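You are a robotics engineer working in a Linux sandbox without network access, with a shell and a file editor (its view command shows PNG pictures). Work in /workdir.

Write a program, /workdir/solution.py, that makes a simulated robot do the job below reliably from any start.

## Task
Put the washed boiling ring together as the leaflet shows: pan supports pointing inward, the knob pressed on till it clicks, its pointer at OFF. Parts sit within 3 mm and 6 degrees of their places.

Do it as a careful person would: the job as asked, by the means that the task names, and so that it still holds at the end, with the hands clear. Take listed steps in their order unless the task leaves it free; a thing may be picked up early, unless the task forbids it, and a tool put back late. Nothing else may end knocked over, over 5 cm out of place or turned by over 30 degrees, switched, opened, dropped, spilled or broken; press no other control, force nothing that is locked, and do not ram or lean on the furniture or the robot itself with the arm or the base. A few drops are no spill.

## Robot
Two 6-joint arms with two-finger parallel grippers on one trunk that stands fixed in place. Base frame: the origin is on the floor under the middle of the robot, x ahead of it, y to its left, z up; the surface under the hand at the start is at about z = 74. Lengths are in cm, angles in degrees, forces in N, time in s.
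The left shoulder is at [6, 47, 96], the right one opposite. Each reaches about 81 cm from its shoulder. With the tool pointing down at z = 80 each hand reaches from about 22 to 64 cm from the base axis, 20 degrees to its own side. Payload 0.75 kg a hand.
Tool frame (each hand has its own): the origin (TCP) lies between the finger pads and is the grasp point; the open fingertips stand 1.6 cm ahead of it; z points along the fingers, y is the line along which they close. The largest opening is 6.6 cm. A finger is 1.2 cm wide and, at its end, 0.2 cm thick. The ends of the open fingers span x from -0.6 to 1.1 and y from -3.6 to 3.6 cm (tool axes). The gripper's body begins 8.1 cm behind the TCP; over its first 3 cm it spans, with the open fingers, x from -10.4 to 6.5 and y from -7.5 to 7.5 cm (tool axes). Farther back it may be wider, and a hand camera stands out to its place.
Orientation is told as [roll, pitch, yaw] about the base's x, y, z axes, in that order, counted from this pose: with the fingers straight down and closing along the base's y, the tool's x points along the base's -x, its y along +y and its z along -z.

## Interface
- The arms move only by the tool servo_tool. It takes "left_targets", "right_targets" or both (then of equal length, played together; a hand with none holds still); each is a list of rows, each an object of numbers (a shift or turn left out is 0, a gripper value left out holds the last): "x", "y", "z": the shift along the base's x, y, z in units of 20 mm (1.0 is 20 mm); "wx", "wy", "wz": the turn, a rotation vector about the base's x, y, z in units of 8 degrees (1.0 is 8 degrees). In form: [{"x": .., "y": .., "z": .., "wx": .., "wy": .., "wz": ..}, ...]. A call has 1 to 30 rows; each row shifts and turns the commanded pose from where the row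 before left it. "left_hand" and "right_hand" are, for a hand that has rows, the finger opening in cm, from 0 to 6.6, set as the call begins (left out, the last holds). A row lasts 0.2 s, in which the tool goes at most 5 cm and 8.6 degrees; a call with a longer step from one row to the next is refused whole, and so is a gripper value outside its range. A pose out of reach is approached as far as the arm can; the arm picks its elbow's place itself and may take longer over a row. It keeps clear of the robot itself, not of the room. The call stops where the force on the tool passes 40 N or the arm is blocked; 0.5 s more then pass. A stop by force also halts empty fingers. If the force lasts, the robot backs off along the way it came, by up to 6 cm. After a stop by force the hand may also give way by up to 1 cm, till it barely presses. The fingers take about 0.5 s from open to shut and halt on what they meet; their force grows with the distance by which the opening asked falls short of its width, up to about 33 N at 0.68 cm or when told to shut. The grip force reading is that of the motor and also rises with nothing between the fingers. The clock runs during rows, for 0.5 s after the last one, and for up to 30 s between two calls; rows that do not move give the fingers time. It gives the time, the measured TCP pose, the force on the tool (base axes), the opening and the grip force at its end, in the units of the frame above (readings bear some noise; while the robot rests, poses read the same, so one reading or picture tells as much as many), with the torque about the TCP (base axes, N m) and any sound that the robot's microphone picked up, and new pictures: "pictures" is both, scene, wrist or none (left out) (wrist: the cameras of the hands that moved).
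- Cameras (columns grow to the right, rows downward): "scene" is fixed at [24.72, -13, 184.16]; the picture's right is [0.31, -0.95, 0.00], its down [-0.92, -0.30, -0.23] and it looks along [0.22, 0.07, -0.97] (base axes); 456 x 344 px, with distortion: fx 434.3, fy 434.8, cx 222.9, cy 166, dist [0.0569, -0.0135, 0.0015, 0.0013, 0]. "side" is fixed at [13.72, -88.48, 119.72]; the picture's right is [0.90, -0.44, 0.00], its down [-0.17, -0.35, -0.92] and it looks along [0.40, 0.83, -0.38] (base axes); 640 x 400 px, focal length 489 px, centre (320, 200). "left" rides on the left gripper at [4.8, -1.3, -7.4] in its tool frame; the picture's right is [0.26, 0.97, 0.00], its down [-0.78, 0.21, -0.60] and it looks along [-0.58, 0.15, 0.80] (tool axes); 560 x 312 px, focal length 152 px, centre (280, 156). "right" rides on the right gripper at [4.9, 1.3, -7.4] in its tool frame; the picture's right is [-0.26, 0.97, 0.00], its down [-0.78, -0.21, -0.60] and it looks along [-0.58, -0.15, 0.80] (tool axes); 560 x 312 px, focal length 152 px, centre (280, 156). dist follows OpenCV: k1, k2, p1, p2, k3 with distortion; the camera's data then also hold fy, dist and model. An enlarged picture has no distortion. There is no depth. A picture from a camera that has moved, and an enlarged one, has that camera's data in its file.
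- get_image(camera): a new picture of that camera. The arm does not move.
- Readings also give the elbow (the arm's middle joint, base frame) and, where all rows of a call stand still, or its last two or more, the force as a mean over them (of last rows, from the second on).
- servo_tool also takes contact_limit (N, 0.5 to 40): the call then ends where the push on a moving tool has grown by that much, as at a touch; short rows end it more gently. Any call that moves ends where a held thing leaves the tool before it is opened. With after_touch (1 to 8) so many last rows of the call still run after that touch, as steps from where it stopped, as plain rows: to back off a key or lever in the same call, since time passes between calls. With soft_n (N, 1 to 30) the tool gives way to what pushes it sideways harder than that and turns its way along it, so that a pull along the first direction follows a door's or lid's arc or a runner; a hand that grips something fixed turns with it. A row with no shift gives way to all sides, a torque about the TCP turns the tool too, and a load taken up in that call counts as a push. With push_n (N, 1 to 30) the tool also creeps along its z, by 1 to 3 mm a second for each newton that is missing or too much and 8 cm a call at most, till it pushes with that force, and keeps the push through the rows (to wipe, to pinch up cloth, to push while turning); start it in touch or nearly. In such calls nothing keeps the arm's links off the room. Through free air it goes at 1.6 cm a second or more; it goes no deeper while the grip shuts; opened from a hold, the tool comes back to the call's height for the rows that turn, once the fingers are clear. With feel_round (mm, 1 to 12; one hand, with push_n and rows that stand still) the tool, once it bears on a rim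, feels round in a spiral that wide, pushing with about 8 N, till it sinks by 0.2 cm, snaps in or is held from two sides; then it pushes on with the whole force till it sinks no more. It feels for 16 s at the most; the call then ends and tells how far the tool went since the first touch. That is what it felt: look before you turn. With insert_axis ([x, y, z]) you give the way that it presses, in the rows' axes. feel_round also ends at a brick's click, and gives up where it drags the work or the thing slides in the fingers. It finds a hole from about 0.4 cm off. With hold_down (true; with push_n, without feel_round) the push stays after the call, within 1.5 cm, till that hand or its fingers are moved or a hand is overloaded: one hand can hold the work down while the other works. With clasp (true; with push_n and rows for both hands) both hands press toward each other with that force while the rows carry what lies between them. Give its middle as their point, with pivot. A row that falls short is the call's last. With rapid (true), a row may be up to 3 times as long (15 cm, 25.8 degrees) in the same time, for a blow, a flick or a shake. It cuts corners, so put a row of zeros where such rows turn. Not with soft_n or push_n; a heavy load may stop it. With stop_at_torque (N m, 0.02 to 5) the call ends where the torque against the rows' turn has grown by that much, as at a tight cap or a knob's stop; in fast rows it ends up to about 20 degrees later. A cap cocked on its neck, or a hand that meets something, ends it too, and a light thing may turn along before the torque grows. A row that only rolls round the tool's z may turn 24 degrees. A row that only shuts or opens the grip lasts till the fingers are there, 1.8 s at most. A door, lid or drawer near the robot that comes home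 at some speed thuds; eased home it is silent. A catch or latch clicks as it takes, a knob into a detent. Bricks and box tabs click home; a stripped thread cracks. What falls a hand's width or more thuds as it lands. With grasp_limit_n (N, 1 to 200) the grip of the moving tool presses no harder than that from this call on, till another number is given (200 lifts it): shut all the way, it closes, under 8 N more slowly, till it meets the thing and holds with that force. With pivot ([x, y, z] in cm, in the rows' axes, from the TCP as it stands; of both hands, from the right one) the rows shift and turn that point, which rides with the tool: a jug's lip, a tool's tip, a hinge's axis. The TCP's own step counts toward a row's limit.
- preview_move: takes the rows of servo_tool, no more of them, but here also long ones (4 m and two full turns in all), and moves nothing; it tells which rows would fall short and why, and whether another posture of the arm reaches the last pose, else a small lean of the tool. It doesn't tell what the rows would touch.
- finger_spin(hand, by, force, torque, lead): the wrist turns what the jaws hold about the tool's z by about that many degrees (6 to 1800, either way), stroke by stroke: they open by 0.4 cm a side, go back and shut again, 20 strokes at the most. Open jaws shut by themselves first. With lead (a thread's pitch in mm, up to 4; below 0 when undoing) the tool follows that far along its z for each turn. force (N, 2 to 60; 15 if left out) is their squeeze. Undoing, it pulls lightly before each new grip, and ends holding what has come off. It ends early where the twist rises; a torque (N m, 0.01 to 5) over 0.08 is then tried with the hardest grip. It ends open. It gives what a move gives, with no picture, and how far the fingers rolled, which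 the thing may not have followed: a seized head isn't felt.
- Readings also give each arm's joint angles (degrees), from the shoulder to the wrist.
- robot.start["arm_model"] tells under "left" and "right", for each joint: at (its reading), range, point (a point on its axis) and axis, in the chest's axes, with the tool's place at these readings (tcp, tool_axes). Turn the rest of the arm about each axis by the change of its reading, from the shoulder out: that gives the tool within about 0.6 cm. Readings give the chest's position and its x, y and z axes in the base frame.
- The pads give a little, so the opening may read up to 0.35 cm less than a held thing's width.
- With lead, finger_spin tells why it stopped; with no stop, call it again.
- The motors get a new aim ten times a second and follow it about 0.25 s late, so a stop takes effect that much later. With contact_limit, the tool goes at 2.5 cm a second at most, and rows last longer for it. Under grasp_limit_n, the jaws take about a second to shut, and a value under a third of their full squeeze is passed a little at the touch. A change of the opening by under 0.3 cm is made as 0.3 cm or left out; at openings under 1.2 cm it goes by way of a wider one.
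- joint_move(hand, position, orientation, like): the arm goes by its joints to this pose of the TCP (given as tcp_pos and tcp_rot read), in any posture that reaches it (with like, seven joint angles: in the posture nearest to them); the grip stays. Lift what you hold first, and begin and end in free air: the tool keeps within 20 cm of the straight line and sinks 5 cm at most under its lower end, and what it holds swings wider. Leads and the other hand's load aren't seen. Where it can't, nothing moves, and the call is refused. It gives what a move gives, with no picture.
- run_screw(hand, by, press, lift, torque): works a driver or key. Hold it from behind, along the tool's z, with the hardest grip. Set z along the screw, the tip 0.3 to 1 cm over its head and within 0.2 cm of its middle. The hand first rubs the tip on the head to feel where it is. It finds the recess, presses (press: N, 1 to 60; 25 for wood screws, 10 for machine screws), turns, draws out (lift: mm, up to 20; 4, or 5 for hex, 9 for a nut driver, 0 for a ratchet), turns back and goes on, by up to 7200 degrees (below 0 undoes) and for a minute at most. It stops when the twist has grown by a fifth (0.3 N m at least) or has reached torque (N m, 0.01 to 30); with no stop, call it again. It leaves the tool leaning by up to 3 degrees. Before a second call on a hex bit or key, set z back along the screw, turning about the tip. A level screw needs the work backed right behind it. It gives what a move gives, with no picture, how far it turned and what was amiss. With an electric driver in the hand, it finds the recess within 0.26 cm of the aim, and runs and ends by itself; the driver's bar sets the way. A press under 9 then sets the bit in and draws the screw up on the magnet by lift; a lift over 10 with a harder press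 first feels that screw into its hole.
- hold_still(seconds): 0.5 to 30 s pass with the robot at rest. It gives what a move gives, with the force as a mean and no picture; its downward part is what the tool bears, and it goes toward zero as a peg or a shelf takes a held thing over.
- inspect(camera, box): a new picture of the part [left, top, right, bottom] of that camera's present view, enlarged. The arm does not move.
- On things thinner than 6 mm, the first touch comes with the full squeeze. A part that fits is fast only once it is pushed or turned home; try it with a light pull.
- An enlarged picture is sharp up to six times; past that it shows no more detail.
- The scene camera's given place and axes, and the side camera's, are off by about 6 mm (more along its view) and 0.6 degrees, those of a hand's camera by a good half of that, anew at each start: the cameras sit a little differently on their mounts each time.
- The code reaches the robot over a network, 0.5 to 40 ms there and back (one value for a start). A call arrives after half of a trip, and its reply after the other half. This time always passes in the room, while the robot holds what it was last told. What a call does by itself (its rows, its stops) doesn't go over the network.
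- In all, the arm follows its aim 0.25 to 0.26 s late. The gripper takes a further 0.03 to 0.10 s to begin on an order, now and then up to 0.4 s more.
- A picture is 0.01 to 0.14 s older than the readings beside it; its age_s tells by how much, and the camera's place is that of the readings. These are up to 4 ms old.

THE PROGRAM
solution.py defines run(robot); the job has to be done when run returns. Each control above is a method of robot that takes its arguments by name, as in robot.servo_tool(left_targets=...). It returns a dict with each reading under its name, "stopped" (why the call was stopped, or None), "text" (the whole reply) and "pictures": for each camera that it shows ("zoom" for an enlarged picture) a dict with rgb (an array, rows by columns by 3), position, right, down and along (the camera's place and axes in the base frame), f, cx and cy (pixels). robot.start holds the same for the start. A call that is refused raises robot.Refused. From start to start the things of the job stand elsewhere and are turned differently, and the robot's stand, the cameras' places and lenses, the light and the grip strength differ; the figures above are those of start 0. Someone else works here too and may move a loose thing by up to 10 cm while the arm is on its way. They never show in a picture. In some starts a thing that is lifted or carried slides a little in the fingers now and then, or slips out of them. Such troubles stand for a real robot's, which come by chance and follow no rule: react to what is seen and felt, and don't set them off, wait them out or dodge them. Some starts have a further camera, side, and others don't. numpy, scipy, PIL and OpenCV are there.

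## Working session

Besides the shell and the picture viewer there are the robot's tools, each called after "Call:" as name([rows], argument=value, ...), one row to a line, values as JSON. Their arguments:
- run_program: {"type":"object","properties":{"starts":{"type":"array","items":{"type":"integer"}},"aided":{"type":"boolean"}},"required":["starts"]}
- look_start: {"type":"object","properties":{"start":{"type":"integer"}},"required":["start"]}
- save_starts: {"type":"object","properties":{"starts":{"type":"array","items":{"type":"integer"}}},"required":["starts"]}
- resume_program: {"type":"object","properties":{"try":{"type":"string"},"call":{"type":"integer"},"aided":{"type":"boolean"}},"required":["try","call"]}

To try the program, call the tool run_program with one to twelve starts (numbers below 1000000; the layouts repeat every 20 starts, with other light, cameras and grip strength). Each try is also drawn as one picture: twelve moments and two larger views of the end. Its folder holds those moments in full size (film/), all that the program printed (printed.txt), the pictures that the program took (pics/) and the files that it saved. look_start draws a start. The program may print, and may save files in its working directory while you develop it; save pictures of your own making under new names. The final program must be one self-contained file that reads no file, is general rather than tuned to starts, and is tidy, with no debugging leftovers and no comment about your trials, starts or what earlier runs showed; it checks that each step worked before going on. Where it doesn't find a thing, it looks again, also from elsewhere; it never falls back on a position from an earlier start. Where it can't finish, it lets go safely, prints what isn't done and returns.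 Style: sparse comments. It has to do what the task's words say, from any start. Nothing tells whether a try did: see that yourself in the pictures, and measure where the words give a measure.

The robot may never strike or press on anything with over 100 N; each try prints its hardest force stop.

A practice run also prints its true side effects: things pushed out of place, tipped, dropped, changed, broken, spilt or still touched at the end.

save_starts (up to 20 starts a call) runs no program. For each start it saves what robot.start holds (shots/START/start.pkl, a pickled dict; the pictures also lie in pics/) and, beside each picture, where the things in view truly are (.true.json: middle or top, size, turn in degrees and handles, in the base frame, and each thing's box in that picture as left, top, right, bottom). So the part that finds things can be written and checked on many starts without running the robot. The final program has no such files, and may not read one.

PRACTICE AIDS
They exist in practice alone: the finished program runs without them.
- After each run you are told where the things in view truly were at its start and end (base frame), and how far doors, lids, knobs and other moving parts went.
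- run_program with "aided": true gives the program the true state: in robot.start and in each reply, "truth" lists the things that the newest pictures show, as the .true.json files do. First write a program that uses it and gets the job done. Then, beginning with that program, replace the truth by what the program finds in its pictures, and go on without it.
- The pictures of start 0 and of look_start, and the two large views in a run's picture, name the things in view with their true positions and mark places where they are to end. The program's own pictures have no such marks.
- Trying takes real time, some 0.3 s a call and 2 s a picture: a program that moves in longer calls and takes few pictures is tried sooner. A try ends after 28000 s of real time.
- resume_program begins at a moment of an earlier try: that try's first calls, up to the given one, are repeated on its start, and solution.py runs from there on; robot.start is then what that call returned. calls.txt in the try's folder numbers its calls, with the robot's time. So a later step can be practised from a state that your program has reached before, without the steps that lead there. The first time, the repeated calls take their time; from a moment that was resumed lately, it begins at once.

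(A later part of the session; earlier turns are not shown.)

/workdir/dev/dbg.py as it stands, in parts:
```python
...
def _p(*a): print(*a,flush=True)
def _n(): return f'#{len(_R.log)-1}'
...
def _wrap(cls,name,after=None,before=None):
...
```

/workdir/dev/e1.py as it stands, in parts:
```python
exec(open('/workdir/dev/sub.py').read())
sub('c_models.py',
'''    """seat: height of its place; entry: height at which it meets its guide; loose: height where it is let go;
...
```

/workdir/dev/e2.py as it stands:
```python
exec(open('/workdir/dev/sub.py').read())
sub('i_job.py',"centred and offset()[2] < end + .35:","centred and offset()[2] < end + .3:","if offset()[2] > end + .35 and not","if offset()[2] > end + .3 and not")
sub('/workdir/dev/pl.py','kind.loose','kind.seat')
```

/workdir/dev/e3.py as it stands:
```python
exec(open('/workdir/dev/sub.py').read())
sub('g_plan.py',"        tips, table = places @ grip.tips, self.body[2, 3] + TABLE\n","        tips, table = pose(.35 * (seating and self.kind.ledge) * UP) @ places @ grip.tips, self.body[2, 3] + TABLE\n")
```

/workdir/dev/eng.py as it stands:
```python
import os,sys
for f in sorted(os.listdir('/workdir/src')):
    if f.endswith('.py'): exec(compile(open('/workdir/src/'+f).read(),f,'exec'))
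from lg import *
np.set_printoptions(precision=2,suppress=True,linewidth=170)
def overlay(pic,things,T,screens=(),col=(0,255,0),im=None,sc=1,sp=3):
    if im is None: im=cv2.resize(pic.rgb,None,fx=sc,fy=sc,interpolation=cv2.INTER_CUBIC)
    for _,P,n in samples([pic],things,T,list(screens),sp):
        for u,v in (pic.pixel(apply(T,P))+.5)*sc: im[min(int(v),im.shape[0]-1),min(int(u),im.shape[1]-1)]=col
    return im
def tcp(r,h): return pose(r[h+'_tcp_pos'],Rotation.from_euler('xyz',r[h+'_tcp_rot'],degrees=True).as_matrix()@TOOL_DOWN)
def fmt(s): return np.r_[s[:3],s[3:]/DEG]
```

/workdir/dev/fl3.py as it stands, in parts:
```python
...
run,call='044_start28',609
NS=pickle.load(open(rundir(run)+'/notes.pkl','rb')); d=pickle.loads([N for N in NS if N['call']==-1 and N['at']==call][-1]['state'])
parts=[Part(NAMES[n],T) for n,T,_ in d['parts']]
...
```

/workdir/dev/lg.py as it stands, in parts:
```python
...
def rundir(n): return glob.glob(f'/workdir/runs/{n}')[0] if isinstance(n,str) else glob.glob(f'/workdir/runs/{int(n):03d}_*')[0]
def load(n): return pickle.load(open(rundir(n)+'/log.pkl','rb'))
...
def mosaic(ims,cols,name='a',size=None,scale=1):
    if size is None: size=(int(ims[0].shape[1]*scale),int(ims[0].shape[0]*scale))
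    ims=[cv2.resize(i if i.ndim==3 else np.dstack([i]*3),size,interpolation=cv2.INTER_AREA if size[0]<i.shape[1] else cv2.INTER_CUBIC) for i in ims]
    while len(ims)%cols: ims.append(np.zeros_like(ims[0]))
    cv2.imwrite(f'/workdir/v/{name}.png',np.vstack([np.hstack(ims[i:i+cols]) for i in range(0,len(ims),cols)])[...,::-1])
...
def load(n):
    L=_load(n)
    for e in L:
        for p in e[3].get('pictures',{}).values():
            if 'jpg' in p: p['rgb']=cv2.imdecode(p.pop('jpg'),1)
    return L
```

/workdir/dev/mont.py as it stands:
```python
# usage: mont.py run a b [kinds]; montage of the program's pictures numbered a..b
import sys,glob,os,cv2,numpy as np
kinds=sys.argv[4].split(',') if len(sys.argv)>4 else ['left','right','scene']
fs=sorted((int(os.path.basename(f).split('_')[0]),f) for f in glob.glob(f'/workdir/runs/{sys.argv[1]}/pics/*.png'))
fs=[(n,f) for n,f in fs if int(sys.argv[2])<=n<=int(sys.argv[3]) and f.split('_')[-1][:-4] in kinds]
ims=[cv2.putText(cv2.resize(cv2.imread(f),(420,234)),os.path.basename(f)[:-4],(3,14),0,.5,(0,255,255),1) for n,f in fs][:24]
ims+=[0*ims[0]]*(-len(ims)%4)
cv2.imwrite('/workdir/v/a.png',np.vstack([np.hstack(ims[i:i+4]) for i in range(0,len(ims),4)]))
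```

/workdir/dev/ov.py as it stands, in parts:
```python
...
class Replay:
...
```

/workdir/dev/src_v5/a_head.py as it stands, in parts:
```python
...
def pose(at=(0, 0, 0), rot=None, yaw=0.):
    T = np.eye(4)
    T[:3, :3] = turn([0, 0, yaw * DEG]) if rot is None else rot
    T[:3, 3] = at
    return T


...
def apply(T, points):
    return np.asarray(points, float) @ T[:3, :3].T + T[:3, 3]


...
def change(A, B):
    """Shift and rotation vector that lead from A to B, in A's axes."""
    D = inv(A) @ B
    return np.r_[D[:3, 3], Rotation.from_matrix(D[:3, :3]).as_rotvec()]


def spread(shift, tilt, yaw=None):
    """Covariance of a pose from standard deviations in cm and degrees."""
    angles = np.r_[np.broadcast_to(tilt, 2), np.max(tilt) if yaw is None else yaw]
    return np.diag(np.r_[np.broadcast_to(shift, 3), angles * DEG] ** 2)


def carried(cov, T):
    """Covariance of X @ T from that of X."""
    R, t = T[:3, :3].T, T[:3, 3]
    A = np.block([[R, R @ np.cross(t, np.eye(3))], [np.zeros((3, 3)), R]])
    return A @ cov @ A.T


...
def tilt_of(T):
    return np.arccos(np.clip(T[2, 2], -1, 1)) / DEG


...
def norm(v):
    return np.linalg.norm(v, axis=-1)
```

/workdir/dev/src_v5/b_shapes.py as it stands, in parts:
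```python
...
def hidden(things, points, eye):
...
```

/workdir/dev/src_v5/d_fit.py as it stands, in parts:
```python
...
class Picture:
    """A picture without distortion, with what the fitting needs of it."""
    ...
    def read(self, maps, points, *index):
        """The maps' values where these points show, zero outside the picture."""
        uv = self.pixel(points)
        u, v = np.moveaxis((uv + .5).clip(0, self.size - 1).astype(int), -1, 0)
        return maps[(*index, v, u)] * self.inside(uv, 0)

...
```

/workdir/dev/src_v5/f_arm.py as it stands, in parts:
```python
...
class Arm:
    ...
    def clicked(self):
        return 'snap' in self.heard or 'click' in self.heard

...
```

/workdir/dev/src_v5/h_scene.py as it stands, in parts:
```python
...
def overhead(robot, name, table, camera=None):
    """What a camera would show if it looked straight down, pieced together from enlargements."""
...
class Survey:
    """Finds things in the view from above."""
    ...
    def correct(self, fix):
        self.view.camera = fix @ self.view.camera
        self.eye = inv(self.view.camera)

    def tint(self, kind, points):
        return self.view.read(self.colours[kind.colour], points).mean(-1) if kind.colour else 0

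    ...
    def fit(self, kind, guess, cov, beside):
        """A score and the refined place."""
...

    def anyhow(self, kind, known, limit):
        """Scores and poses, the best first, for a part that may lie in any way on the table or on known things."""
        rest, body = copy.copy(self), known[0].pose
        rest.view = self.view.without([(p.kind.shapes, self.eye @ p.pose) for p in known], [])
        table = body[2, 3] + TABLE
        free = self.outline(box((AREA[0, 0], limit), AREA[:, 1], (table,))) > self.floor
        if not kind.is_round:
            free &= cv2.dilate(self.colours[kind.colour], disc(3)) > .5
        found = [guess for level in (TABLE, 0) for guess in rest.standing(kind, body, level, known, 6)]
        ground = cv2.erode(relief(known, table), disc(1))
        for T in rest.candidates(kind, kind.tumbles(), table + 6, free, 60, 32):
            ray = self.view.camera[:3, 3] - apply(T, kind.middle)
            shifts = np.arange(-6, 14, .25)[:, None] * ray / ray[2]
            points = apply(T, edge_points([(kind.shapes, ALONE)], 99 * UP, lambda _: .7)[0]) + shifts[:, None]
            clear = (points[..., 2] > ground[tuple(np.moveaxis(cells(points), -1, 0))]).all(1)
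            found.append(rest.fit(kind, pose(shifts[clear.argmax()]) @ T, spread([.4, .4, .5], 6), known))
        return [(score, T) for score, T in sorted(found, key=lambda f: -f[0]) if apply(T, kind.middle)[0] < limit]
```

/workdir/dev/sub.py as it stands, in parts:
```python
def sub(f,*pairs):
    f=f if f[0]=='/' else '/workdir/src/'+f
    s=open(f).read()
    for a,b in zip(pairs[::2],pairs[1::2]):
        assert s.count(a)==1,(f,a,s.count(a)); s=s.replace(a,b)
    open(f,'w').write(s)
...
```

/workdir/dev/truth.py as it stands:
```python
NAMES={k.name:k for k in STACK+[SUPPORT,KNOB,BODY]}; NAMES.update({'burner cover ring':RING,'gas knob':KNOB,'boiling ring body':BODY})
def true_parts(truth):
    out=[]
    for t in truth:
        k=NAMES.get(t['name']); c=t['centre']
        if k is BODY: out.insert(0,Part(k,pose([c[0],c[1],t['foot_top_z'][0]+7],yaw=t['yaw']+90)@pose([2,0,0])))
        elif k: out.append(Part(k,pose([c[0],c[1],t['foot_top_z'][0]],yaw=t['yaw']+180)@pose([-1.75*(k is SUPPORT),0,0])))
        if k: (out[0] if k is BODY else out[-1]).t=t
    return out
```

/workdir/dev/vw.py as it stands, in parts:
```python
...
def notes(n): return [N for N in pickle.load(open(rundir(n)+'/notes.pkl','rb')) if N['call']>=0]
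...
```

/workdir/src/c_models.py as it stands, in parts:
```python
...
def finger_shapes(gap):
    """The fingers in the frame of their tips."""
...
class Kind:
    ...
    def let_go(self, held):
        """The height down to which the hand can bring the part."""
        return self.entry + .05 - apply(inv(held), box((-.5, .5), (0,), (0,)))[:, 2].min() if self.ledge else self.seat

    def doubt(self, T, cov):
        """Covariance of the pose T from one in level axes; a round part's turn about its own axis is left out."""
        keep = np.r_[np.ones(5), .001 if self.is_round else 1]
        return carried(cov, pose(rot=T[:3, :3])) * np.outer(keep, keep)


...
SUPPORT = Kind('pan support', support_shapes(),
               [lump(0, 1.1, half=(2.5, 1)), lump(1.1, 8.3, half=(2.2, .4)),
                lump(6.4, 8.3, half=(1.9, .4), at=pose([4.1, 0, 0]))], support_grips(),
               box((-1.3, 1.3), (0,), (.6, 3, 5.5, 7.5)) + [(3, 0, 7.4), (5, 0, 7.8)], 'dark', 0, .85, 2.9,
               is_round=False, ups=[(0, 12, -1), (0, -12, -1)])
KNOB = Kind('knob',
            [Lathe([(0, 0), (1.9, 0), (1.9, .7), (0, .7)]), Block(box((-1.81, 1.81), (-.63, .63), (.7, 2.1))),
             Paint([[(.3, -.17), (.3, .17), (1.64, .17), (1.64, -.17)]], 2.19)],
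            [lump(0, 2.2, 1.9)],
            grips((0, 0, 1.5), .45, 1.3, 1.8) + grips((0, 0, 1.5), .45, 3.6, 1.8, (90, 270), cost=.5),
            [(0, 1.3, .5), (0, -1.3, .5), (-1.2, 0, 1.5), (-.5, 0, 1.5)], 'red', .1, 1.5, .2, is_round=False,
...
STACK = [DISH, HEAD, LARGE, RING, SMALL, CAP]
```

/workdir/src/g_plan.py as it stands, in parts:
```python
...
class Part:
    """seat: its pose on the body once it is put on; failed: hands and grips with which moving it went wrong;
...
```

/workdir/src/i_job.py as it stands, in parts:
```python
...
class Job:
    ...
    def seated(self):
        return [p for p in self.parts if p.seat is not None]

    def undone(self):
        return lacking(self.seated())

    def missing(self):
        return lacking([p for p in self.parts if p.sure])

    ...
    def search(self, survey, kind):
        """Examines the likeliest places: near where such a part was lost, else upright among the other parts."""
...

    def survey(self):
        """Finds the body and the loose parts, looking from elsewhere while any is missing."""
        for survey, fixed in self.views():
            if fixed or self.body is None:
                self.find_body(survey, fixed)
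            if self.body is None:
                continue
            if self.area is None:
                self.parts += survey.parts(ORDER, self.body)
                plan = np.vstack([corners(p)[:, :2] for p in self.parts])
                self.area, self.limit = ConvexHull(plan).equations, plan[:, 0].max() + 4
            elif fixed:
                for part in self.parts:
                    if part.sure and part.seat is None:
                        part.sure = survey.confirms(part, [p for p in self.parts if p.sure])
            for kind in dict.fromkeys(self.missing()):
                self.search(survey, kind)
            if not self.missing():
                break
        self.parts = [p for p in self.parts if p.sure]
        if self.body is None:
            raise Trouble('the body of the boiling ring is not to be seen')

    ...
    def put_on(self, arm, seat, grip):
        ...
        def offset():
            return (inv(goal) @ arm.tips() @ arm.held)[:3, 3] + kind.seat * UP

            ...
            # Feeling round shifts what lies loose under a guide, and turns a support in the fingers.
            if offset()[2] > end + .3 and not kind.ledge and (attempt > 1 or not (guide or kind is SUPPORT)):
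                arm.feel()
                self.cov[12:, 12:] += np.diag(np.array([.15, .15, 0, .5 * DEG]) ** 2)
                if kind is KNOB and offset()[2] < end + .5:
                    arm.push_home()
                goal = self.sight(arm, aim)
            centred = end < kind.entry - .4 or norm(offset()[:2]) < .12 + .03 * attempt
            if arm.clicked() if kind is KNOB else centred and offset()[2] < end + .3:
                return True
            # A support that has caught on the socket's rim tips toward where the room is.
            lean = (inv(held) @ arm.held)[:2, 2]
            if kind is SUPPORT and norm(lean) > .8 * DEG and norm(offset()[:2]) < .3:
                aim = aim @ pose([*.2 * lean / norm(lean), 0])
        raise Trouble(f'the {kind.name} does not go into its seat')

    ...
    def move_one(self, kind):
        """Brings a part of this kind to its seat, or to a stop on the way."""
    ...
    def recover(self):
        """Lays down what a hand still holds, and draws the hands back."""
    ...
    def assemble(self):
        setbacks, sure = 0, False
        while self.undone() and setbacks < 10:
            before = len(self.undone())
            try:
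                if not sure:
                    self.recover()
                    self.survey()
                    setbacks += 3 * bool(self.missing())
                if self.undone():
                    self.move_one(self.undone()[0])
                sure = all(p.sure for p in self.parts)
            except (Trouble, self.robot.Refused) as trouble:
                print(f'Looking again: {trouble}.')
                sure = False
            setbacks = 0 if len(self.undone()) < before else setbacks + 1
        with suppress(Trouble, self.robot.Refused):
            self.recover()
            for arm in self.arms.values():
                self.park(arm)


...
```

View /workdir/runs/047_start210/pics/293_zoom.png

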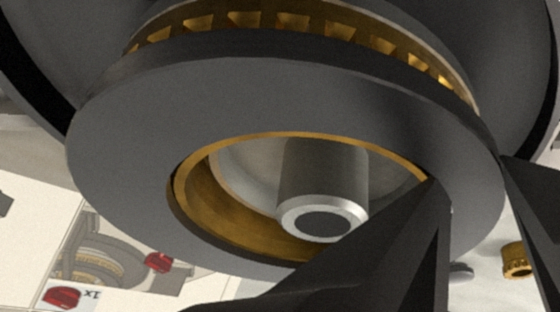

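```bash
cd /workdir; cat > solution.py <<'E'
def show(r):
    print(r['time'],r['right_tcp_pos'],r['right_force'],r['right_finger_gap'],r['right_grip_force'],[(t['centre'],t['tilt']) for t in r.get('truth',[]) if t['name'] in ('large flame crown','burner cover ring')])
def run(robot):
    r=robot.start; show(r); g=r['right_finger_gap']; z=r['right_tcp_pos'][2]
    for _ in range(12):
        r=robot.servo_tool(right_targets=[{'z':.06},{}],pictures='wrist'); show(r)
        if r['right_tcp_pos'][2]>z+.12: break
    for gap in (g+.35,g+.9,3.28):
        r=robot.servo_tool(right_targets=[{}]*4,right_hand=gap,pictures='wrist'); show(r)
E
cat dev/ov.py dev/lg.py; grep -n "call=-1" -B8 -A3 dev/dbg.py | cut -c1-260; grep -h -A22 'TAKE cover ring' runs/048_start210/dbg.txt | cut -c1-200
```

```text
# rebuilds the first overhead view of a run
from eng import *
exec(open('truth.py').read())
class Replay:
    def __init__(s,L,i): s.L,s.i=L,i
    def get_image(s,camera): r=s.L[s.i][3]; s.i+=1; return r
    def inspect(s,camera,box): r=s.L[s.i][3]; s.i+=1; return r
def first(n):
    L=load(n); i=next(i for i,e in enumerate(L) if e[0]=='get_image' and e[2].get('camera')=='scene')
    return L,overhead(Replay(L,i),'scene',TOP)
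if __name__=='__main__':
    ims=[]
    for n in sys.argv[1:]:
        L,v=first(n); S=Survey(v); B=Part(BODY,S.body(TOP,[])); tp=true_parts(L[0][3]['truth']); Bt=[t for t in tp if t.kind is BODY][0]
        B0=pose([*B.pose[:2,3],81],yaw=yaw_of(B.pose)); S.correct(Bt.pose@inv(B.pose)); B=Bt
        P=S.parts(ORDER,B); im=v.rgb.copy()
        for p in P: overlay(v,[(p.kind.shapes,ALONE)],S.eye@p.pose,im=im)
        print(n,len(P))
        for sc,T in sorted(S.standing(SUPPORT,B.pose,TABLE,[B],19),key=lambda f:-f[0])[:10]: print('  %.2f'%sc,T[:2,3],round(yaw_of(T)),[round(float(gap_between(Part(SUPPORT,T),p)),1) for p in P if gap_between(Part(SUPPORT,T),p)<1])
        print('  true',[(t.pose[:2,3].round(1),round(yaw_of(t.pose))) for t in tp if t.kind is SUPPORT])
        ims.append(im)
    mosaic(ims,1)
import pickle,cv2,numpy as np,glob
def rundir(n): return glob.glob(f'/workdir/runs/{n}')[0] if isinstance(n,str) else glob.glob(f'/workdir/runs/{int(n):03d}_*')[0]
def load(n): return pickle.load(open(rundir(n)+'/log.pkl','rb'))
def pics(L): 
    return [(i,e[1],c,p,e[3]) for i,e in enumerate(L) for c,p in e[3].get('pictures',{}).items()]
def mosaic(ims,cols,name='a',size=None,scale=1):
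    if size is None: size=(int(ims[0].shape[1]*scale),int(ims[0].shape[0]*scale))
    ims=[cv2.resize(i if i.ndim==3 else np.dstack([i]*3),size,interpolation=cv2.INTER_AREA if size[0]<i.shape[1] else cv2.INTER_CUBIC) for i in ims]
    while len(ims)%cols: ims.append(np.zeros_like(ims[0]))
    cv2.imwrite(f'/workdir/v/{name}.png',np.vstack([np.hstack(ims[i:i+cols]) for i in range(0,len(ims),cols)])[...,::-1])
def proj(c,P):
    d=np.asarray(P,float)-c['position']; z=d@c['along']
    return np.stack([c['cx']+c['f']*(d@c['right'])/z,c['cy']+c['f']*(d@c['down'])/z],-1)
def rect(cs,o,ex,ey,xr,yr,s,grid=1):
    xs=np.arange(xr[0],xr[1],1/s); ys=np.arange(yr[1],yr[0],-1/s)
    X,Y=np.meshgrid(xs,ys); P=np.array(o)+X[...,None]*np.array(ex)+Y[...,None]*np.array(ey)
    out=np.zeros(X.shape+(3,),np.uint8)
    for c in cs:
        uv=(proj(c,P)-0.5).astype(np.float32); h,w=c['rgb'].shape[:2]
        m=(uv[...,0]>0)&(uv[...,0]<w-1)&(uv[...,1]>0)&(uv[...,1]<h-1)
        out[m]=cv2.remap(c['rgb'],uv[...,0],uv[...,1],cv2.INTER_CUBIC)[m]
    for x in np.arange(np.ceil(xr[0]),xr[1],grid):
        for y in np.arange(np.ceil(yr[0]),yr[1],grid):
            cv2.circle(out,(int(round((x-xr[0])*s)),int(round((yr[1]-y)*s))),1,(0,255,255) if x%5 or y%5 else (255,0,0),-1)
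    return out
_load=load
def load(n):
    L=_load(n)
    for e in L:
        for p in e[3].get('pictures',{}).values():
            if 'jpg' in p: p['rgb']=cv2.imdecode(p.pop('jpg'),1)
    return L
77-_CC=cross_check; _cc=[]
78-def cross_check(*a): r=_CC(*a); _cc.append(r); return r
79-def _ex(s,r,kind,g):
80-    _p(f'  EXAMINE {_n()} {kind.name} {r}','; '.join(f'{e:.0f} m{m:.2f} {_v(apply(T,kind.middle),1)} {tilt_of(T):.0f}' for e,m,T in sorted(_cc,key=lambda c:-c[0])[:3:2]),_truth(s.parts[-1],inv(s.body.pose)@s.parts[-1].pose)); _cc.clear()
81-_wrap(Job,'examine',_ex)
82-def _save(s,*a,**k):
83-    d=dict(limit=s.limit,flags=[(p.sure,p.level) for p in s.parts],cov=s.cov,body_in_scene=s.body_in_scene,area=s.area,parts=[(p.kind.name,p.pose,p.seat) for p in s.parts],
84-      arms={h:dict(offsets=a.offsets,bias=a.bias,aim=a.aim,mount=a.mount,wide=a.wide,held=a.held,source=a.source,load=s.parts.index(a.load) if a.load in s.parts else None) for h,a in s.arms.items()})
85:    _R.notes.append(dict(call=-1,state=_pk.dumps(d),at=len(_R.log)-1))
86-for _m in ('move_one','recover','put_on'): _wrap(Job,_m,before=_save)
87-def restore(R,blob):
88-    d=_pk.loads(blob); s=Job(R); s.cov,s.body_in_scene,s.area=d['cov'],d['body_in_scene'],d['area']
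TAKE cover ring right lean -28 w 1.7 cost 2.5 at [59.12 -14.64 73.96] tilt 0.1 yaw 0.0 #181 t=284
   part #187 m=0.84 n=352 q=0.57/0.57 d[-0.1 0.1 -0.1 -0.1 -0.0 -0.0] [9.17 -21.60 -6.94] tilt 0.2 yaw -2.5  TRUE c[9.25 -21.61 -6.60] err[-0.08 0.01 0.09] tilt 0
   part #192 m=0.91 n=463 q=0.64/0.64 d[-0.0 -0.0 0.0 0.2 -0.0 -0.0] [9.14 -21.61 -6.93] tilt 0.2 yaw -2.5  TRUE c[9.25 -21.61 -6.60] err[-0.11 -0.00 0.10] tilt 0
   lifted #197 burden 13.27 of 15.10
   load #200 m=0.88 n=384 q=0.61/0.60 d[0.1 0.0 -0.0 -0.2 -0.6 0.1] gap 1.65 [8.90 -21.90 -4.81] tilt 0.2 yaw 36.8  TRUE c[9.04 -21.90 -4.40] err[-0.14 -0.00 0.02] tilt 0
 SEAT [0.00 0.00 4.42] tilt 0.0 yaw 70.0 #200
   body #206 m=0.76 n=1219 q=0.50 d[0.0 -0.0 0.0 0.1 0.0 -0.1]
   load #206 m=0.90 n=258 q=0.59/0.60 d[0.0 -0.0 -0.0 0.0 -0.1 0.0] gap 1.65 [-0.22 0.13 8.25] tilt 0.8 yaw 70.3  TRUE c[-0.19 0.14 8.60] err[-0.03 -0.01 0.08] tilt 1
   body #210 m=0.75 n=1250 q=0.51 d[-0.0 -0.0 0.0 0.2 -0.0 0.1]
   load #210 m=0.89 n=316 q=0.57/0.57 d[-0.0 0.0 -0.0 -0.0 0.0 0.0] gap 1.65 [0.08 -0.05 6.23] tilt 0.3 yaw 70.3  TRUE c[0.10 -0.07 6.60] err[-0.02 0.03 0.06] tilt 0
   body #214 m=0.78 n=1238 q=0.54 d[-0.0 0.0 0.0 0.3 -0.1 0.1]
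   load #214 m=0.88 n=328 q=0.56/0.56 d[-0.0 0.0 0.0 0.1 0.1 -0.0] gap 1.65 [-0.01 0.04 5.35] tilt 0.4 yaw 69.9  TRUE c[0.10 0.03 5.70] err[-0.11 0.01 0.08] tilt 0
   dip #215 short -0.05 F [-11 -14 -2]
   body #218 m=0.79 n=1140 q=0.56 d[-0.0 -0.0 0.0 0.3 -0.1 0.1]
   load #218 m=0.91 n=320 q=0.53/0.59 WIDE d[0.0 -0.0 0.1 -1.1 -0.1 0.0] gap 1.62 [0.03 -0.04 4.76] tilt 1.1 yaw 70.2  TRUE c[0.10 -0.07 5.20] err[-0.08 0.04 -0.01] tilt 1
   body #226 m=0.71 n=1619 q=0.47 d[-0.0 0.0 -0.0 -0.1 -0.1 -0.2]
   CHECK cover ring OK #226 m=0.89 n=381 q=0.66/0.66 d[0.0 0.3 0.1 0.1 0.2 0.0] [-0.24 0.11 4.51] tilt 0.3 yaw 70.0  TRUE c[-0.19 0.14 4.90] err[-0.04 -0.03 0.04] tilt 0
TAKE small flame crown left lean -14 w 4.6 cost 0.4 at [54.58 39.77 73.78] tilt 0.0 yaw 0.0 #228 t=355
   part #232 m=0.78 n=312 q=0.60/0.60 d[-0.1 -0.2 -0.1 0.3 0.1 -0.0] [7.03 32.73 -7.10] tilt 0.3 yaw -2.5  TRUE c[6.84 32.61 -5.30] err[0.19 0.11 -0.10] tilt 0
   part #237 m=0.66 n=359 q=0.56/0.56 d[-0.0 -0.0 0.0 -0.0 0.0 -0.0] [7.01 32.70 -7.09] tilt 0.3 yaw -2.5  TRUE c[6.84 32.61 -5.30] err[0.17 0.08 -0.09] tilt 0
   lifted #242 burden 10.10 of 15.10
   load #245 m=0.68 n=385 q=0.56/0.56 d[-0.0 0.0 0.0 0.0 0.1 0.0] gap 4.40 [6.91 32.77 -4.23] tilt 0.2 yaw -12.5  TRUE c[6.75 32.71 -2.40] err[0.17 0.05 -0.13] tilt 0
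 SEAT [0.00 0.00 2.80] tilt 0.0 yaw -50.0 #245
```

Call:
resume_program(try="047_start210", call=260, aided=true)

```text
start 210: the program ran to its end; ended at 447 s after 11 calls; force stops 0; side effects: none; picture: runs/050_start210/film.png
truly, at the start (base frame, cm): boiling ring body middle [47.1, 6.4, 78.5], turned -88.0 degrees; pan support middle [34.3, -25.9, 78.1], turned -99.0 degrees; pan support middle [41.1, -26.6, 78.1], turned -72.0 degrees; pan support middle [49.0, -26.4, 78.1], turned -74.0 degrees; pan support middle [57.5, -26.0, 78.1], turned -119.0 degrees; drip dish middle [38.1, 33.9, 74.9], turned -4.0 degrees; burner head middle [55.6, 27.1, 76.5], turned -91.0 degrees; large flame crown middle [35.7, -14.8, 75.1], turned -90.0 degrees; burner cover ring middle [59.1, -14.8, 74.4], turned -92.0 degrees; small flame crown middle [54.8, 39.3, 75.7], turned 125.0 degrees; burner cap middle [63.8, 39.0, 74.8], turned 4.0 degrees; gas knob middle [47.1, -18.0, 75.1], turned -100.0 degrees
truly, at the end (base frame, cm): boiling ring body middle [47.1, 6.4, 78.5], turned -88.0 degrees; pan support middle [34.3, -25.9, 78.1], turned -99.0 degrees; pan support middle [41.1, -26.6, 78.1], turned -72.0 degrees; pan support middle [49.0, -26.4, 78.1], turned -74.0 degrees; pan support middle [57.5, -26.0, 78.1], turned -119.0 degrees; drip dish middle [49.2, 6.5, 81.9], turned 34.0 degrees; burner head middle [49.2, 6.5, 83.9], turned -105.0 degrees; large flame crown middle [49.2, 6.4, 84.9], turned -34.0 degrees; burner cover ring middle [49.1, 6.5, 85.9], turned -56.0 degrees; small flame crown middle [54.8, 39.3, 75.7], turned 125.0 degrees; burner cap middle [63.8, 39.0, 74.8], turned 4.0 degrees; gas knob middle [47.1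, -18.0, 75.1], turned -100.0 degrees; boiling ring leaflet middle [81.0, -4.3, 87.3], turned -85.0 degrees
435.5 [44.69, 7.51, 87.71] [5.1, 8.9, 7.0] 1.62 32.5 [([49.3, 6.5, 84.9], 0), ([49.2, 6.6, 85.9], 0)]
436.4 [44.68, 7.52, 87.72] [-4.4, -6.4, 0.0] 1.62 32.9 [([49.3, 6.5, 84.9], 0), ([49.2, 6.6, 85.9], 0)]
437.4 [44.67, 7.51, 87.72] [-1.7, -1.6, -1.4] 1.62 33.0 [([49.3, 6.5, 84.9], 0), ([49.2, 6.6, 85.9], 0)]
438.3 [44.66, 7.49, 87.72] [-0.9, -1.6, -1.0] 1.62 33.3 [([49.3, 6.5, 84.9], 0), ([49.2, 6.6, 85.9], 0)]
439.3 [44.61, 7.36, 87.7] [-6.6, -8.4, -2.9] 1.62 32.5 [([49.3, 6.5, 84.9], 0), ([49.1, 6.5, 85.9], 0)]
440.2 [44.55, 7.33, 87.76] [-9.7, -12.4, -3.9] 1.62 33.4 [([49.2, 6.4, 84.9], 0), ([49.1, 6.4, 85.9], 0)]
441.1 [44.56, 7.33, 87.77] [-2.8, -2.9, -2.3] 1.62 33.2 [([49.2, 6.4, 84.9], 0), ([49.1, 6.4, 85.9], 0)]
442.1 [44.54, 7.3, 87.77] [-7.7, -10.0, -3.3] 1.62 32.9 [([49.2, 6.4, 84.9], 0), ([49.1, 6.4, 85.9], 0)]
443.0 [44.59, 7.4, 88.37] [-10.1, -13.3, -3.4] 1.62 32.7 [([49.2, 6.4, 84.9], 0), ([49.1, 6.5, 86.5], 0)]
444.4 [44.7, 7.43, 88.38] [0.5, 0.2, 0.3] 2.0 0.1 [([49.2, 6.4, 84.9], 0), ([49.1, 6.5, 85.9], 0)]
445.7 [44.72, 7.45, 88.38] [4.4, 5.3, 1.0] 2.51 0.1 [([49.2, 6.4, 84.9], 0), ([49.1, 6.5, 85.9], 0)]
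447.2 [44.73, 7.46, 88.38] [4.4, 5.7, -0.2] 3.32 0.1 [([49.2, 6.4, 84.9], 0), ([49.1, 6.5, 85.9], 0)]
```

```bash
cd /workdir/dev; python3 - <<'E'
import glob,re,numpy as np
out={'large':[], 'cover':[]}
for f in sorted(glob.glob('/workdir/runs/0[34]*/dbg.txt')):
    k=None; last=None
    for l in open(f):
        if l.startswith('TAKE'): k=l.split()[1]; last=None
        if k in out:
            m=re.search(r'dip #\d+ short (\S+)',l)
            if m: last=[float(m.group(1))]
            m=re.search(r'load #.*gap \S+ \[\S+ \S+ (\S+)\] tilt (\S+)',l)
            if m and last and len(last)==1: last+=[float(m.group(1)),float(m.group(2))]
            if 'CHECK' in l and last and len(last)==3: out[k].append(last)
for k,v in out.items():
    v=np.array(v); print(k,len(v)); print(' short',np.sort(v[:,0])); print(' z',np.sort(v[:,1]))
E
cat > sv.py <<'E'
# scores of seated (and absent) parts in the overhead views of logged runs
from ov import *
for n in sys.argv[1:]:
    L=load(n); NS=[N for N in pickle.load(open(rundir(n)+'/notes.pkl','rb')) if N['call']==-1]
    for i in [i for i,e in enumerate(L) if e[0]=='get_image' and e[2].get('camera')=='scene'][1:]:
        d=pickle.loads([N for N in NS if N['at']<i][-1]['state'])
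        parts=[Part(NAMES[k],T) for k,T,s in d['parts'] if s is not None]
        for p,s in zip(parts,[s for k,T,s in d['parts'] if s is not None]): p.seat=s
        S=Survey(overhead(Replay(L,i),'scene',TOP)); S.correct(parts[0].pose@inv(d['body_in_scene']))
        def sc(p,others):
            s,T=S.fit(p.kind,p.pose,spread([.3,.3,.15],.5,3),others)
            t=S.tint(p.kind,apply(S.eye@T,p.kind.core))
            F=Fit([S.view],[(p.kind.shapes,ALONE)],S.eye@p.pose,p.kind.doubt(p.pose,spread([.3,.3,.15],.5,3)),[(q.kind.shapes,S.eye@q.pose) for q in others],tries=0)
            return f'{p.kind.name[:10]} s{s:.2f} m{F.match:.2f} n{F.count} t{t:.2f} d{norm(change(p.pose,T)[:3]):.1f}'
        st=sorted([p for p in parts[1:] if p.kind in STACK],key=lambda p:STACK.index(p.kind))
        o=[sc(p,[q for q in parts if q is not p]) for p in st[-1:]+[p for p in parts if p.kind is SUPPORT][-1:]]
        if len(st)<6: k=STACK[len(st)]; a=sc(Part(k,parts[0].pose@pose(k.seat*UP)),parts)
        else:
            fr=[X for X in SOCKETS if all(norm((p.seat-X)[:3,3])>2 for p in parts)]; a=sc(Part(SUPPORT,parts[0].pose@fr[0]),parts) if fr else ''
        print(n,i,'THERE',' | '.join(o),' ABSENT',a,flush=True)
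E
python sv.py 044_start28 044_start30 044_start32 2>&1 | awk '!s[$4 $5 $6 $7]++' | cut -c1-200
```

```text
large 27
 short [-0.25 -0.22 -0.22 -0.21 -0.18 -0.17 -0.13 -0.1  -0.09 -0.08 -0.07 -0.07
 -0.07 -0.06 -0.01  0.    0.    0.01  0.04  0.05  0.06  0.07  0.08  0.09
  0.09  0.14  0.18]
 z [2.83 2.85 2.88 2.89 2.9  2.91 2.91 2.94 2.98 2.99 3.   3.   3.03 3.05
 3.07 3.08 3.09 3.1  3.1  3.11 3.14 3.16 3.27 3.27 3.3  3.4  3.4 ]
cover 27
 short [-0.16 -0.15 -0.15 -0.14 -0.06 -0.05 -0.05 -0.04 -0.03 -0.03 -0.01  0.
  0.01  0.02  0.02  0.03  0.04  0.05  0.06  0.07  0.07  0.07  0.08  0.09
  0.1   0.11  0.12]
 z [4.47 4.48 4.52 4.53 4.56 4.56 4.57 4.58 4.63 4.68 4.71 4.72 4.72 4.75
 4.76 4.76 4.77 4.79 4.81 4.81 4.81 4.83 4.84 4.85 4.87 5.   5.02]
044_start28 68 THERE   ABSENT drip dish s0.15 m0.20 n339 t0.00 d0.3
044_start28 239 THERE burner hea s1.43 m0.93 n295 t1.00 d0.2  ABSENT large flam s0.79 m0.79 n328 t0.00 d0.2
044_start28 337 THERE large flam s1.38 m0.88 n327 t1.00 d0.1  ABSENT cover ring s0.02 m0.61 n182 t0.00 d0.3
044_start28 450 THERE cover ring s0.89 m0.99 n186 t1.00 d0.1  ABSENT small flam s0.43 m0.59 n77 t0.00 d0.8
044_start28 588 THERE small flam s1.10 m0.90 n76 t1.00 d0.1  ABSENT burner cap s0.43 m0.80 n50 t0.08 d0.2
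044_start28 662 THERE small flam s1.07 m0.87 n76 t1.00 d0.1  ABSENT burner cap s0.41 m0.78 n50 t0.08 d0.2
044_start28 672 THERE small flam s1.11 m0.91 n76 t1.00 d0.1  ABSENT burner cap s0.45 m0.76 n50 t0.20 d0.2
044_start30 116 THERE drip dish s0.96 m0.72 n340 t0.78 d0.3  ABSENT burner hea s0.43 m0.43 n332 t0.00 d0.2
044_start30 175 THERE drip dish s0.94 m0.69 n343 t0.79 d0.3  ABSENT burner hea s0.41 m0.41 n331 t0.00 d0.1
044_start30 270 THERE burner hea s1.42 m0.92 n336 t1.00 d0.5  ABSENT large flam s0.78 m0.78 n343 t0.00 d0.3
044_start30 385 THERE large flam s1.34 m0.84 n360 t1.00 d0.2  ABSENT cover ring s0.04 m0.64 n176 t0.00 d0.3
044_start30 707 THERE small flam s1.10 m0.97 n66 t1.00 d0.1  ABSENT burner cap s0.54 m0.82 n50 t0.10 d0.3
044_start30 730 THERE small flam s1.09 m0.97 n65 t1.00 d0.1  ABSENT burner cap s0.51 m0.78 n50 t0.18 d0.4
044_start30 772 THERE small flam s1.11 m0.99 n66 t1.00 d0.1  ABSENT burner cap s0.56 m0.84 n50 t0.10 d0.3
044_start32 122 THERE drip dish s1.01 m0.66 n330 t0.94 d0.1  ABSENT burner hea s0.39 m0.39 n296 t0.00 d0.5
044_start32 405 THERE large flam s1.32 m0.82 n312 t1.00 d0.0  ABSENT cover ring s0.10 m0.68 n175 t0.00 d0.3
044_start32 499 THERE cover ring s0.87 m0.97 n182 t1.00 d0.2  ABSENT small flam s0.29 m0.56 n77 t0.00 d0.3
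044_start32 552 THERE cover ring s0.88 m0.98 n182 t1.00 d0.2  ABSENT small flam s0.18 m0.46 n75 t0.00 d0.5
044_start32 700 THERE small flam s1.09 m0.84 n78 t1.00 d0.1  ABSENT burner cap s0.35 m0.67 n50 t0.16 d0.2
044_start32 793 THERE burner cap s0.89 m0.84 n50 t0.91 d0.3  ABSENT pan suppor s0.56 m0.62 n91 t0.49 d0.4
044_start32 894 THERE burner cap s0.91 m0.86 n50 t0.92 d0.3 | pan suppor s1.07 m0.81 n101 t1.00 d0.1  ABSENT pan suppor s0.55 m0.60 n94 t0.51 d0.4
044_start32 1178 THERE burner cap s0.92 m0.84 n50 t0.98 d0.3 | pan suppor s1.00 m0.90 n95 t1.00 d0.1  ABSENT 
```

```bash
cd /workdir/dev; cat > ft.py <<'E'
from eng import *
import json
def P(n): 
    f=f'/workdir/runs/047_start210/pics/{n}'; d=json.load(open(f+'.json')); d['rgb']=cv2.imread(f+'.png')[...,::-1]; return Picture(d)
pics=[P('292_right'),P('293_zoom')]
tips=pose([44.69,7.51,87.71],Rotation.from_euler('xyz',[2.6,-27,68.9],degrees=True).as_matrix()@TOOL_DOWN)@TIPS
cam=pics[0].camera; g=inv(cam)@tips
F=Fit(pics,[(finger_shapes(1.62),ALONE)],g,carried(spread([.25,.25,.45],.3),g)); print('fingers',F.match,fmt(change(g,F.pose)))
for name,fp in (('nominal',g),('fitted',F.pose)):
    grip=[x for x in RING.grips if abs(180-tilt_of(x.tips)-28)<1]
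    R=max((Fit(pics,[(RING.shapes,ALONE)],fp@inv(x.tips),spread(.3,3,.01),[(finger_shapes(1.62),fp)]) for x in grip),key=lambda f:f.quality*f.count)
    print(name,'ring match',round(R.match,2),'corners in ring frame',apply(inv(R.pose)@fp,box((-.5,.5),(-.81,.81),(0,))).round(2).tolist())
ims=[overlay(p,[(RING.shapes,ALONE)],R.pose,sc=2) for p in pics]; ims=[overlay(p,[(finger_shapes(1.62),ALONE)],F.pose,col=(255,0,0),im=i,sc=2) for p,i in zip(pics,ims)]
mosaic(ims[1:],1)
E
python ft.py
```

```text
fingers 0.9136690647482014 [-0.12  0.39  0.18 -0.27  0.43 -0.18]
nominal ring match 0.79 corners in ring frame [[0.19, 3.43, 0.92], [0.19, 5.05, 0.92], [-0.7, 3.43, 0.46], [-0.7, 5.05, 0.46]]
fitted ring match 0.83 corners in ring frame [[0.4, 3.83, 0.81], [0.4, 5.45, 0.82], [-0.49, 3.83, 0.36], [-0.49, 5.45, 0.37]]
```

View /workdir/v/a.png

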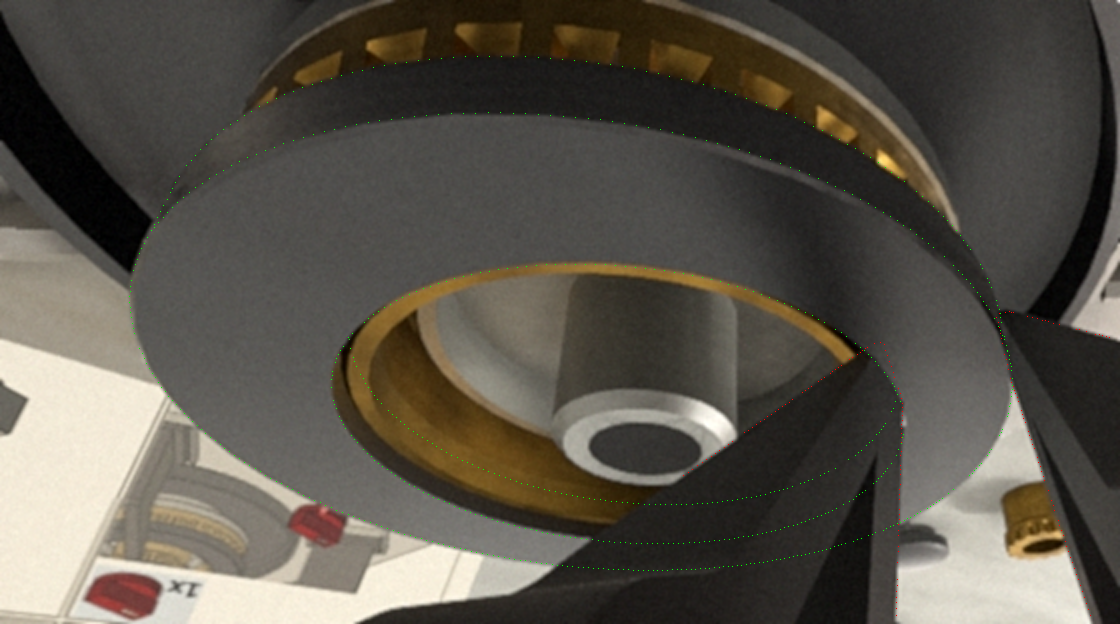

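```bash
cd /workdir; cp -r src dev/src_v6; cat > /tmp/e.py <<'E'
exec(open('/workdir/dev/sub.py').read())
sub('c_models.py',"self.entry + .05 - apply","self.entry + .15 - apply")
sub('h_scene.py',"""    def anyhow(self""","""    def misses(self, part, known):
        \"\"\"Whether the part's colour is lacking where the other things would let it show.\"\"\"
        others = [p for p in known if p is not part]
        place = self.fit(part.kind, part.pose, spread([.3, .3, .15], .5, 3), others)[1]
        core = apply(self.eye @ place, part.kind.core)
        shown = ~hidden([(p.kind.shapes, self.eye @ p.pose) for p in others], core, np.zeros(3))
        return shown.mean() > .5 and self.tint(part.kind, core[shown]) < .6

    def anyhow(self""")
sub('i_job.py',"""    def survey(self):
""","""    def recheck(self, survey):
        \"\"\"Searches anew for parts that have left their seats: the supports, and the stack from its top down.\"\"\"
        for part in [p for kind in (SUPPORT, *STACK[::-1]) for p in self.seated() if p.kind is kind]:
            if not self.missing() and survey.misses(part, [p for p in self.parts if p.sure]):
                part.sure, part.seat = False, None
                self.search(survey, part.kind)
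            elif part.kind in STACK:
                return

    def survey(self):
""","""                self.search(survey, kind)
            if not self.missing():
""","""                self.search(survey, kind)
            if fixed:
                self.recheck(survey)
            if not self.missing():
""","""            if arm.clicked() if kind is KNOB else centred and offset()[2] < end + .3:
""","""            # A fingertip between the load and its guide must not be opened there.
            wedged = kind.ledge and offset()[2] < kind.let_go(arm.held) - .2
            if arm.clicked() if kind is KNOB else centred and not wedged and offset()[2] < end + .3:
""","""        while self.undone() and setbacks < 10:
""","""        while setbacks < 10:
""","""                if not sure:
                    self.recover()
""","""                if not sure or not self.undone():
                    self.recover()
""","""                if self.undone():
                    self.move_one(self.undone()[0])
""","""                if not self.undone():
                    break
                self.move_one(self.undone()[0])
""")
sub('/workdir/dev/dbg.py',"_CC=cross_check;","""def _ms(s,r,part,known):
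    others=[p for p in known if p is not part]; place=s.fit(part.kind,part.pose,spread([.3,.3,.15],.5,3),others)[1]; core=apply(s.eye@place,part.kind.core)
    shown=~hidden([(p.kind.shapes,s.eye@p.pose) for p in others],core,np.zeros(3))
    _p(f'  RECHECK {_n()} {part.kind.name} {r} shown {shown.mean():.2f} tint {s.tint(part.kind,core[shown]) if shown.any() else 9:.2f}')
_wrap(Survey,'misses',_ms)
_CC=cross_check;""")
E
python /tmp/e.py; sed -n '/def assemble/,$p' src/i_job.py; grep -n "Looking" runs/047_start212/printed.txt | head -2 | cut -c1-80; python dev/mont.py 047_start212 0 2000 scene; ls runs/047_start212/pics | grep 'scene.png' | sort -n
```

```text
    def assemble(self):
        setbacks, sure = 0, False
        while setbacks < 10:
            before = len(self.undone())
            try:
                if not sure or not self.undone():
                    self.recover()
                    self.survey()
                    setbacks += 3 * bool(self.missing())
                if not self.undone():
                    break
                self.move_one(self.undone()[0])
                sure = all(p.sure for p in self.parts)
            except (Trouble, self.robot.Refused) as trouble:
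                print(f'Looking again: {trouble}.')
                sure = False
            setbacks = 0 if len(self.undone()) < before else setbacks + 1
        with suppress(Trouble, self.robot.Refused):
            self.recover()
            for arm in self.arms.values():
                self.park(arm)


def run(robot):
    job = Job(robot)
    job.assemble()
    if job.undone():
        print('Not put on:', ', '.join(kind.name for kind in job.undone()))
    else:
        print('The boiling ring is put together.')
1:Looking again: the right arm stopped: stopped in row 24 (right hand): the forc
2:Looking again: the right arm stopped: stopped in row 9 (right hand): the force
000_scene.png
006_scene.png
669_scene.png
```

View /workdir/runs/047_start212/film.png

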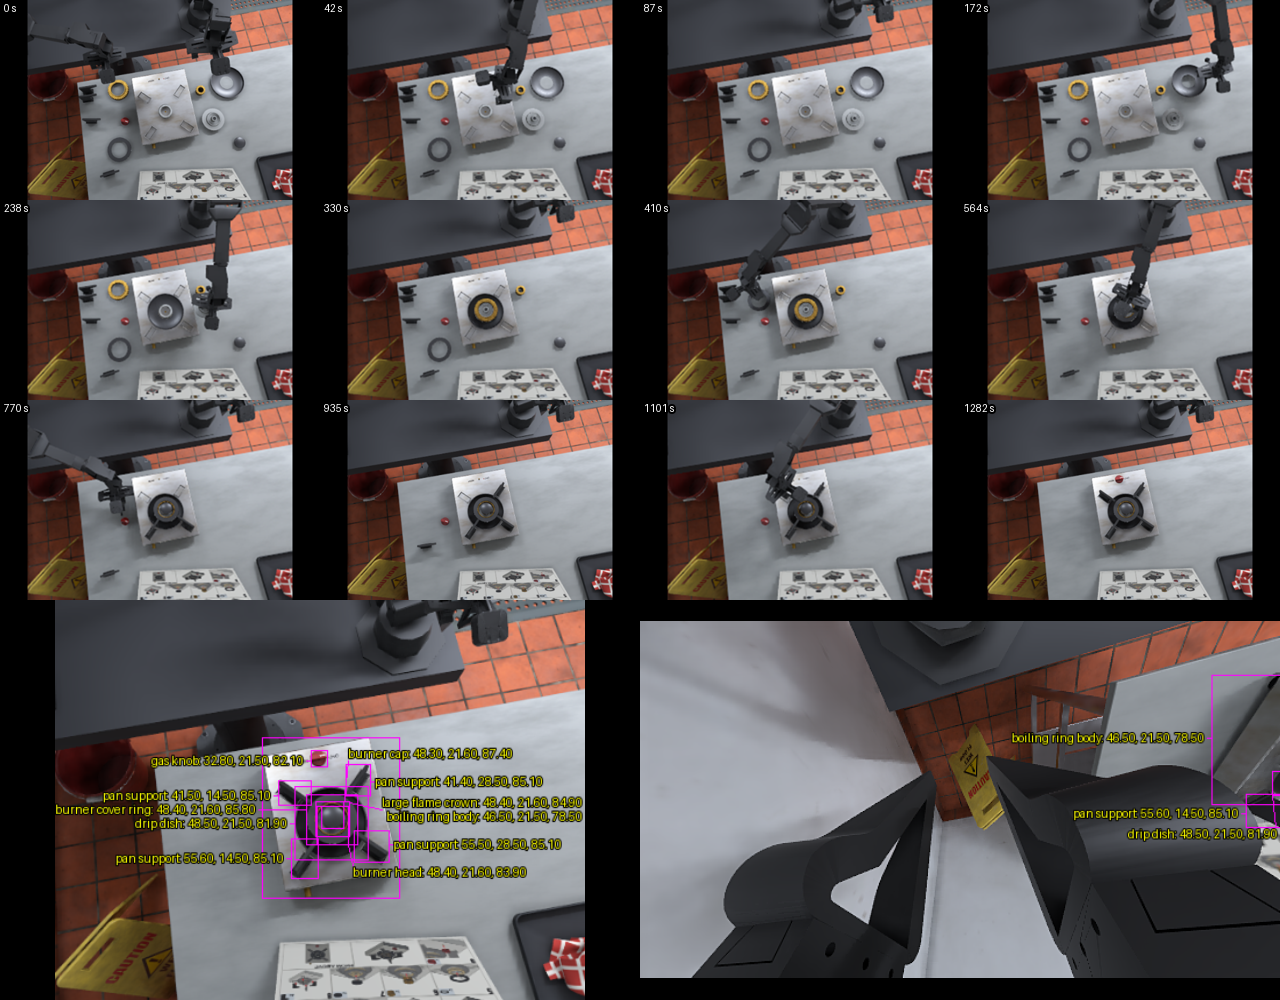

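```bash
cd /workdir; awk '$2>870 && $2<960' runs/047_start212/calls.txt | awk '{printf "%s:%s:%s ",$1,$2,substr($4,1,4)}'; echo; python dev/mont.py 047_start212 620 672; for n in $(ls runs/047_start212/pics | grep 'right.json' | sort -n | awk -F_ '$1>=620 && $1<=672'); do echo $n $(cut -c1-40 runs/047_start212/pics/$n); done; grep -A8 'TAKE pan support right' runs/048_start212/dbg.txt | grep -A8 ' \[7[0-9]\.\| \[69' | cut -c1-170
```

```text
586:871.2:serv 587:872.9:serv 588:874.0:serv 589:875.1:serv 590:876.8:serv 591:880.1:serv 592:882.3:serv 593:883.4:hold 594:883.4:get_ 595:883.4:insp 596:885.4:serv 597:890.5:serv 598:894.0:serv 599:896.1:serv 600:899.5:serv 601:906.0:serv 602:908.1:serv 603:909.2:serv 604:910.2:hold 605:910.2:get_ 606:910.3:insp 607:911.7:serv 608:913.2:serv 609:914.1:serv 610:915.0:serv 611:916.0:serv 612:916.6:serv 613:918.0:serv 614:919.5:serv 615:921.2:serv 616:923.5:serv 617:925.6:serv 618:926.7:serv 619:933.2:serv 620:934.6:serv 621:934.6:get_ 622:934.7:insp 623:934.9:insp 624:935.0:insp 625:935.2:insp 626:935.3:insp 627:935.5:insp 
626_right.json {"position": [61.86, -17.95, 90.96], "ri
631_right.json {"position": [63.15, -20.54, 82.89], "ri
641_right.json {"position": [61.66, -19.63, 82.72], "ri
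653_right.json {"position": [56.49, -19.82, 83.62], "ri
TAKE pan support right lean -56 w 0.8 cost 16.1 RELAY SKEW [-20 0 -30]at [70.11 -9.26 73.92] tilt 0.8 yaw 95.7 #548 t=796
   part #554 m=0.91 n=270 q=0.68/0.68 d[0.5 -0.1 -0.2 0.6 -0.6 -0.4] [22.12 -29.86 -7.08] tilt 0.4 yaw 95.7  TRUE c[21.70 -28.40 -2.90] err[0.23 0.25 -0.02] tilt 0 yaw 96
   part #559 m=0.94 n=279 q=0.71/0.71 d[-0.1 0.1 0.1 0.3 0.0 -0.2] [22.04 -29.99 -6.99] tilt 0.4 yaw 95.5  TRUE c[21.70 -28.40 -2.90] err[0.18 0.13 0.07] tilt 0 yaw 96
   pressed #564 [0.14 -0.20 -0.49] F [9 4 -8]
   lifted #565 burden 14.68 of 15.10
   load #568 m=0.86 n=257 q=0.68/0.69 d[-0.4 -0.0 -0.1 -0.2 5.4 -0.8] gap 0.76 [21.25 -32.60 -4.80] tilt 18.1 yaw 62.6  TRUE c[20.80 -30.50 -0.90] err[0.13 0.09 0.02] til
 LAY [41.62 -1.79 73.89] tilt 0.0 yaw -14.7 #568
   load #576 m=0.90 n=248 q=0.69/0.70 d[0.0 0.0 0.0 0.2 0.1 -0.0] gap 0.76 [-6.45 -22.96 -4.86] tilt 0.9 yaw -14.4  TRUE c[-4.80 -23.40 -0.70] err[0.03 -0.05 -0.01] tilt 
   dip #581 short 0.19 F [-2 -4 5]
```

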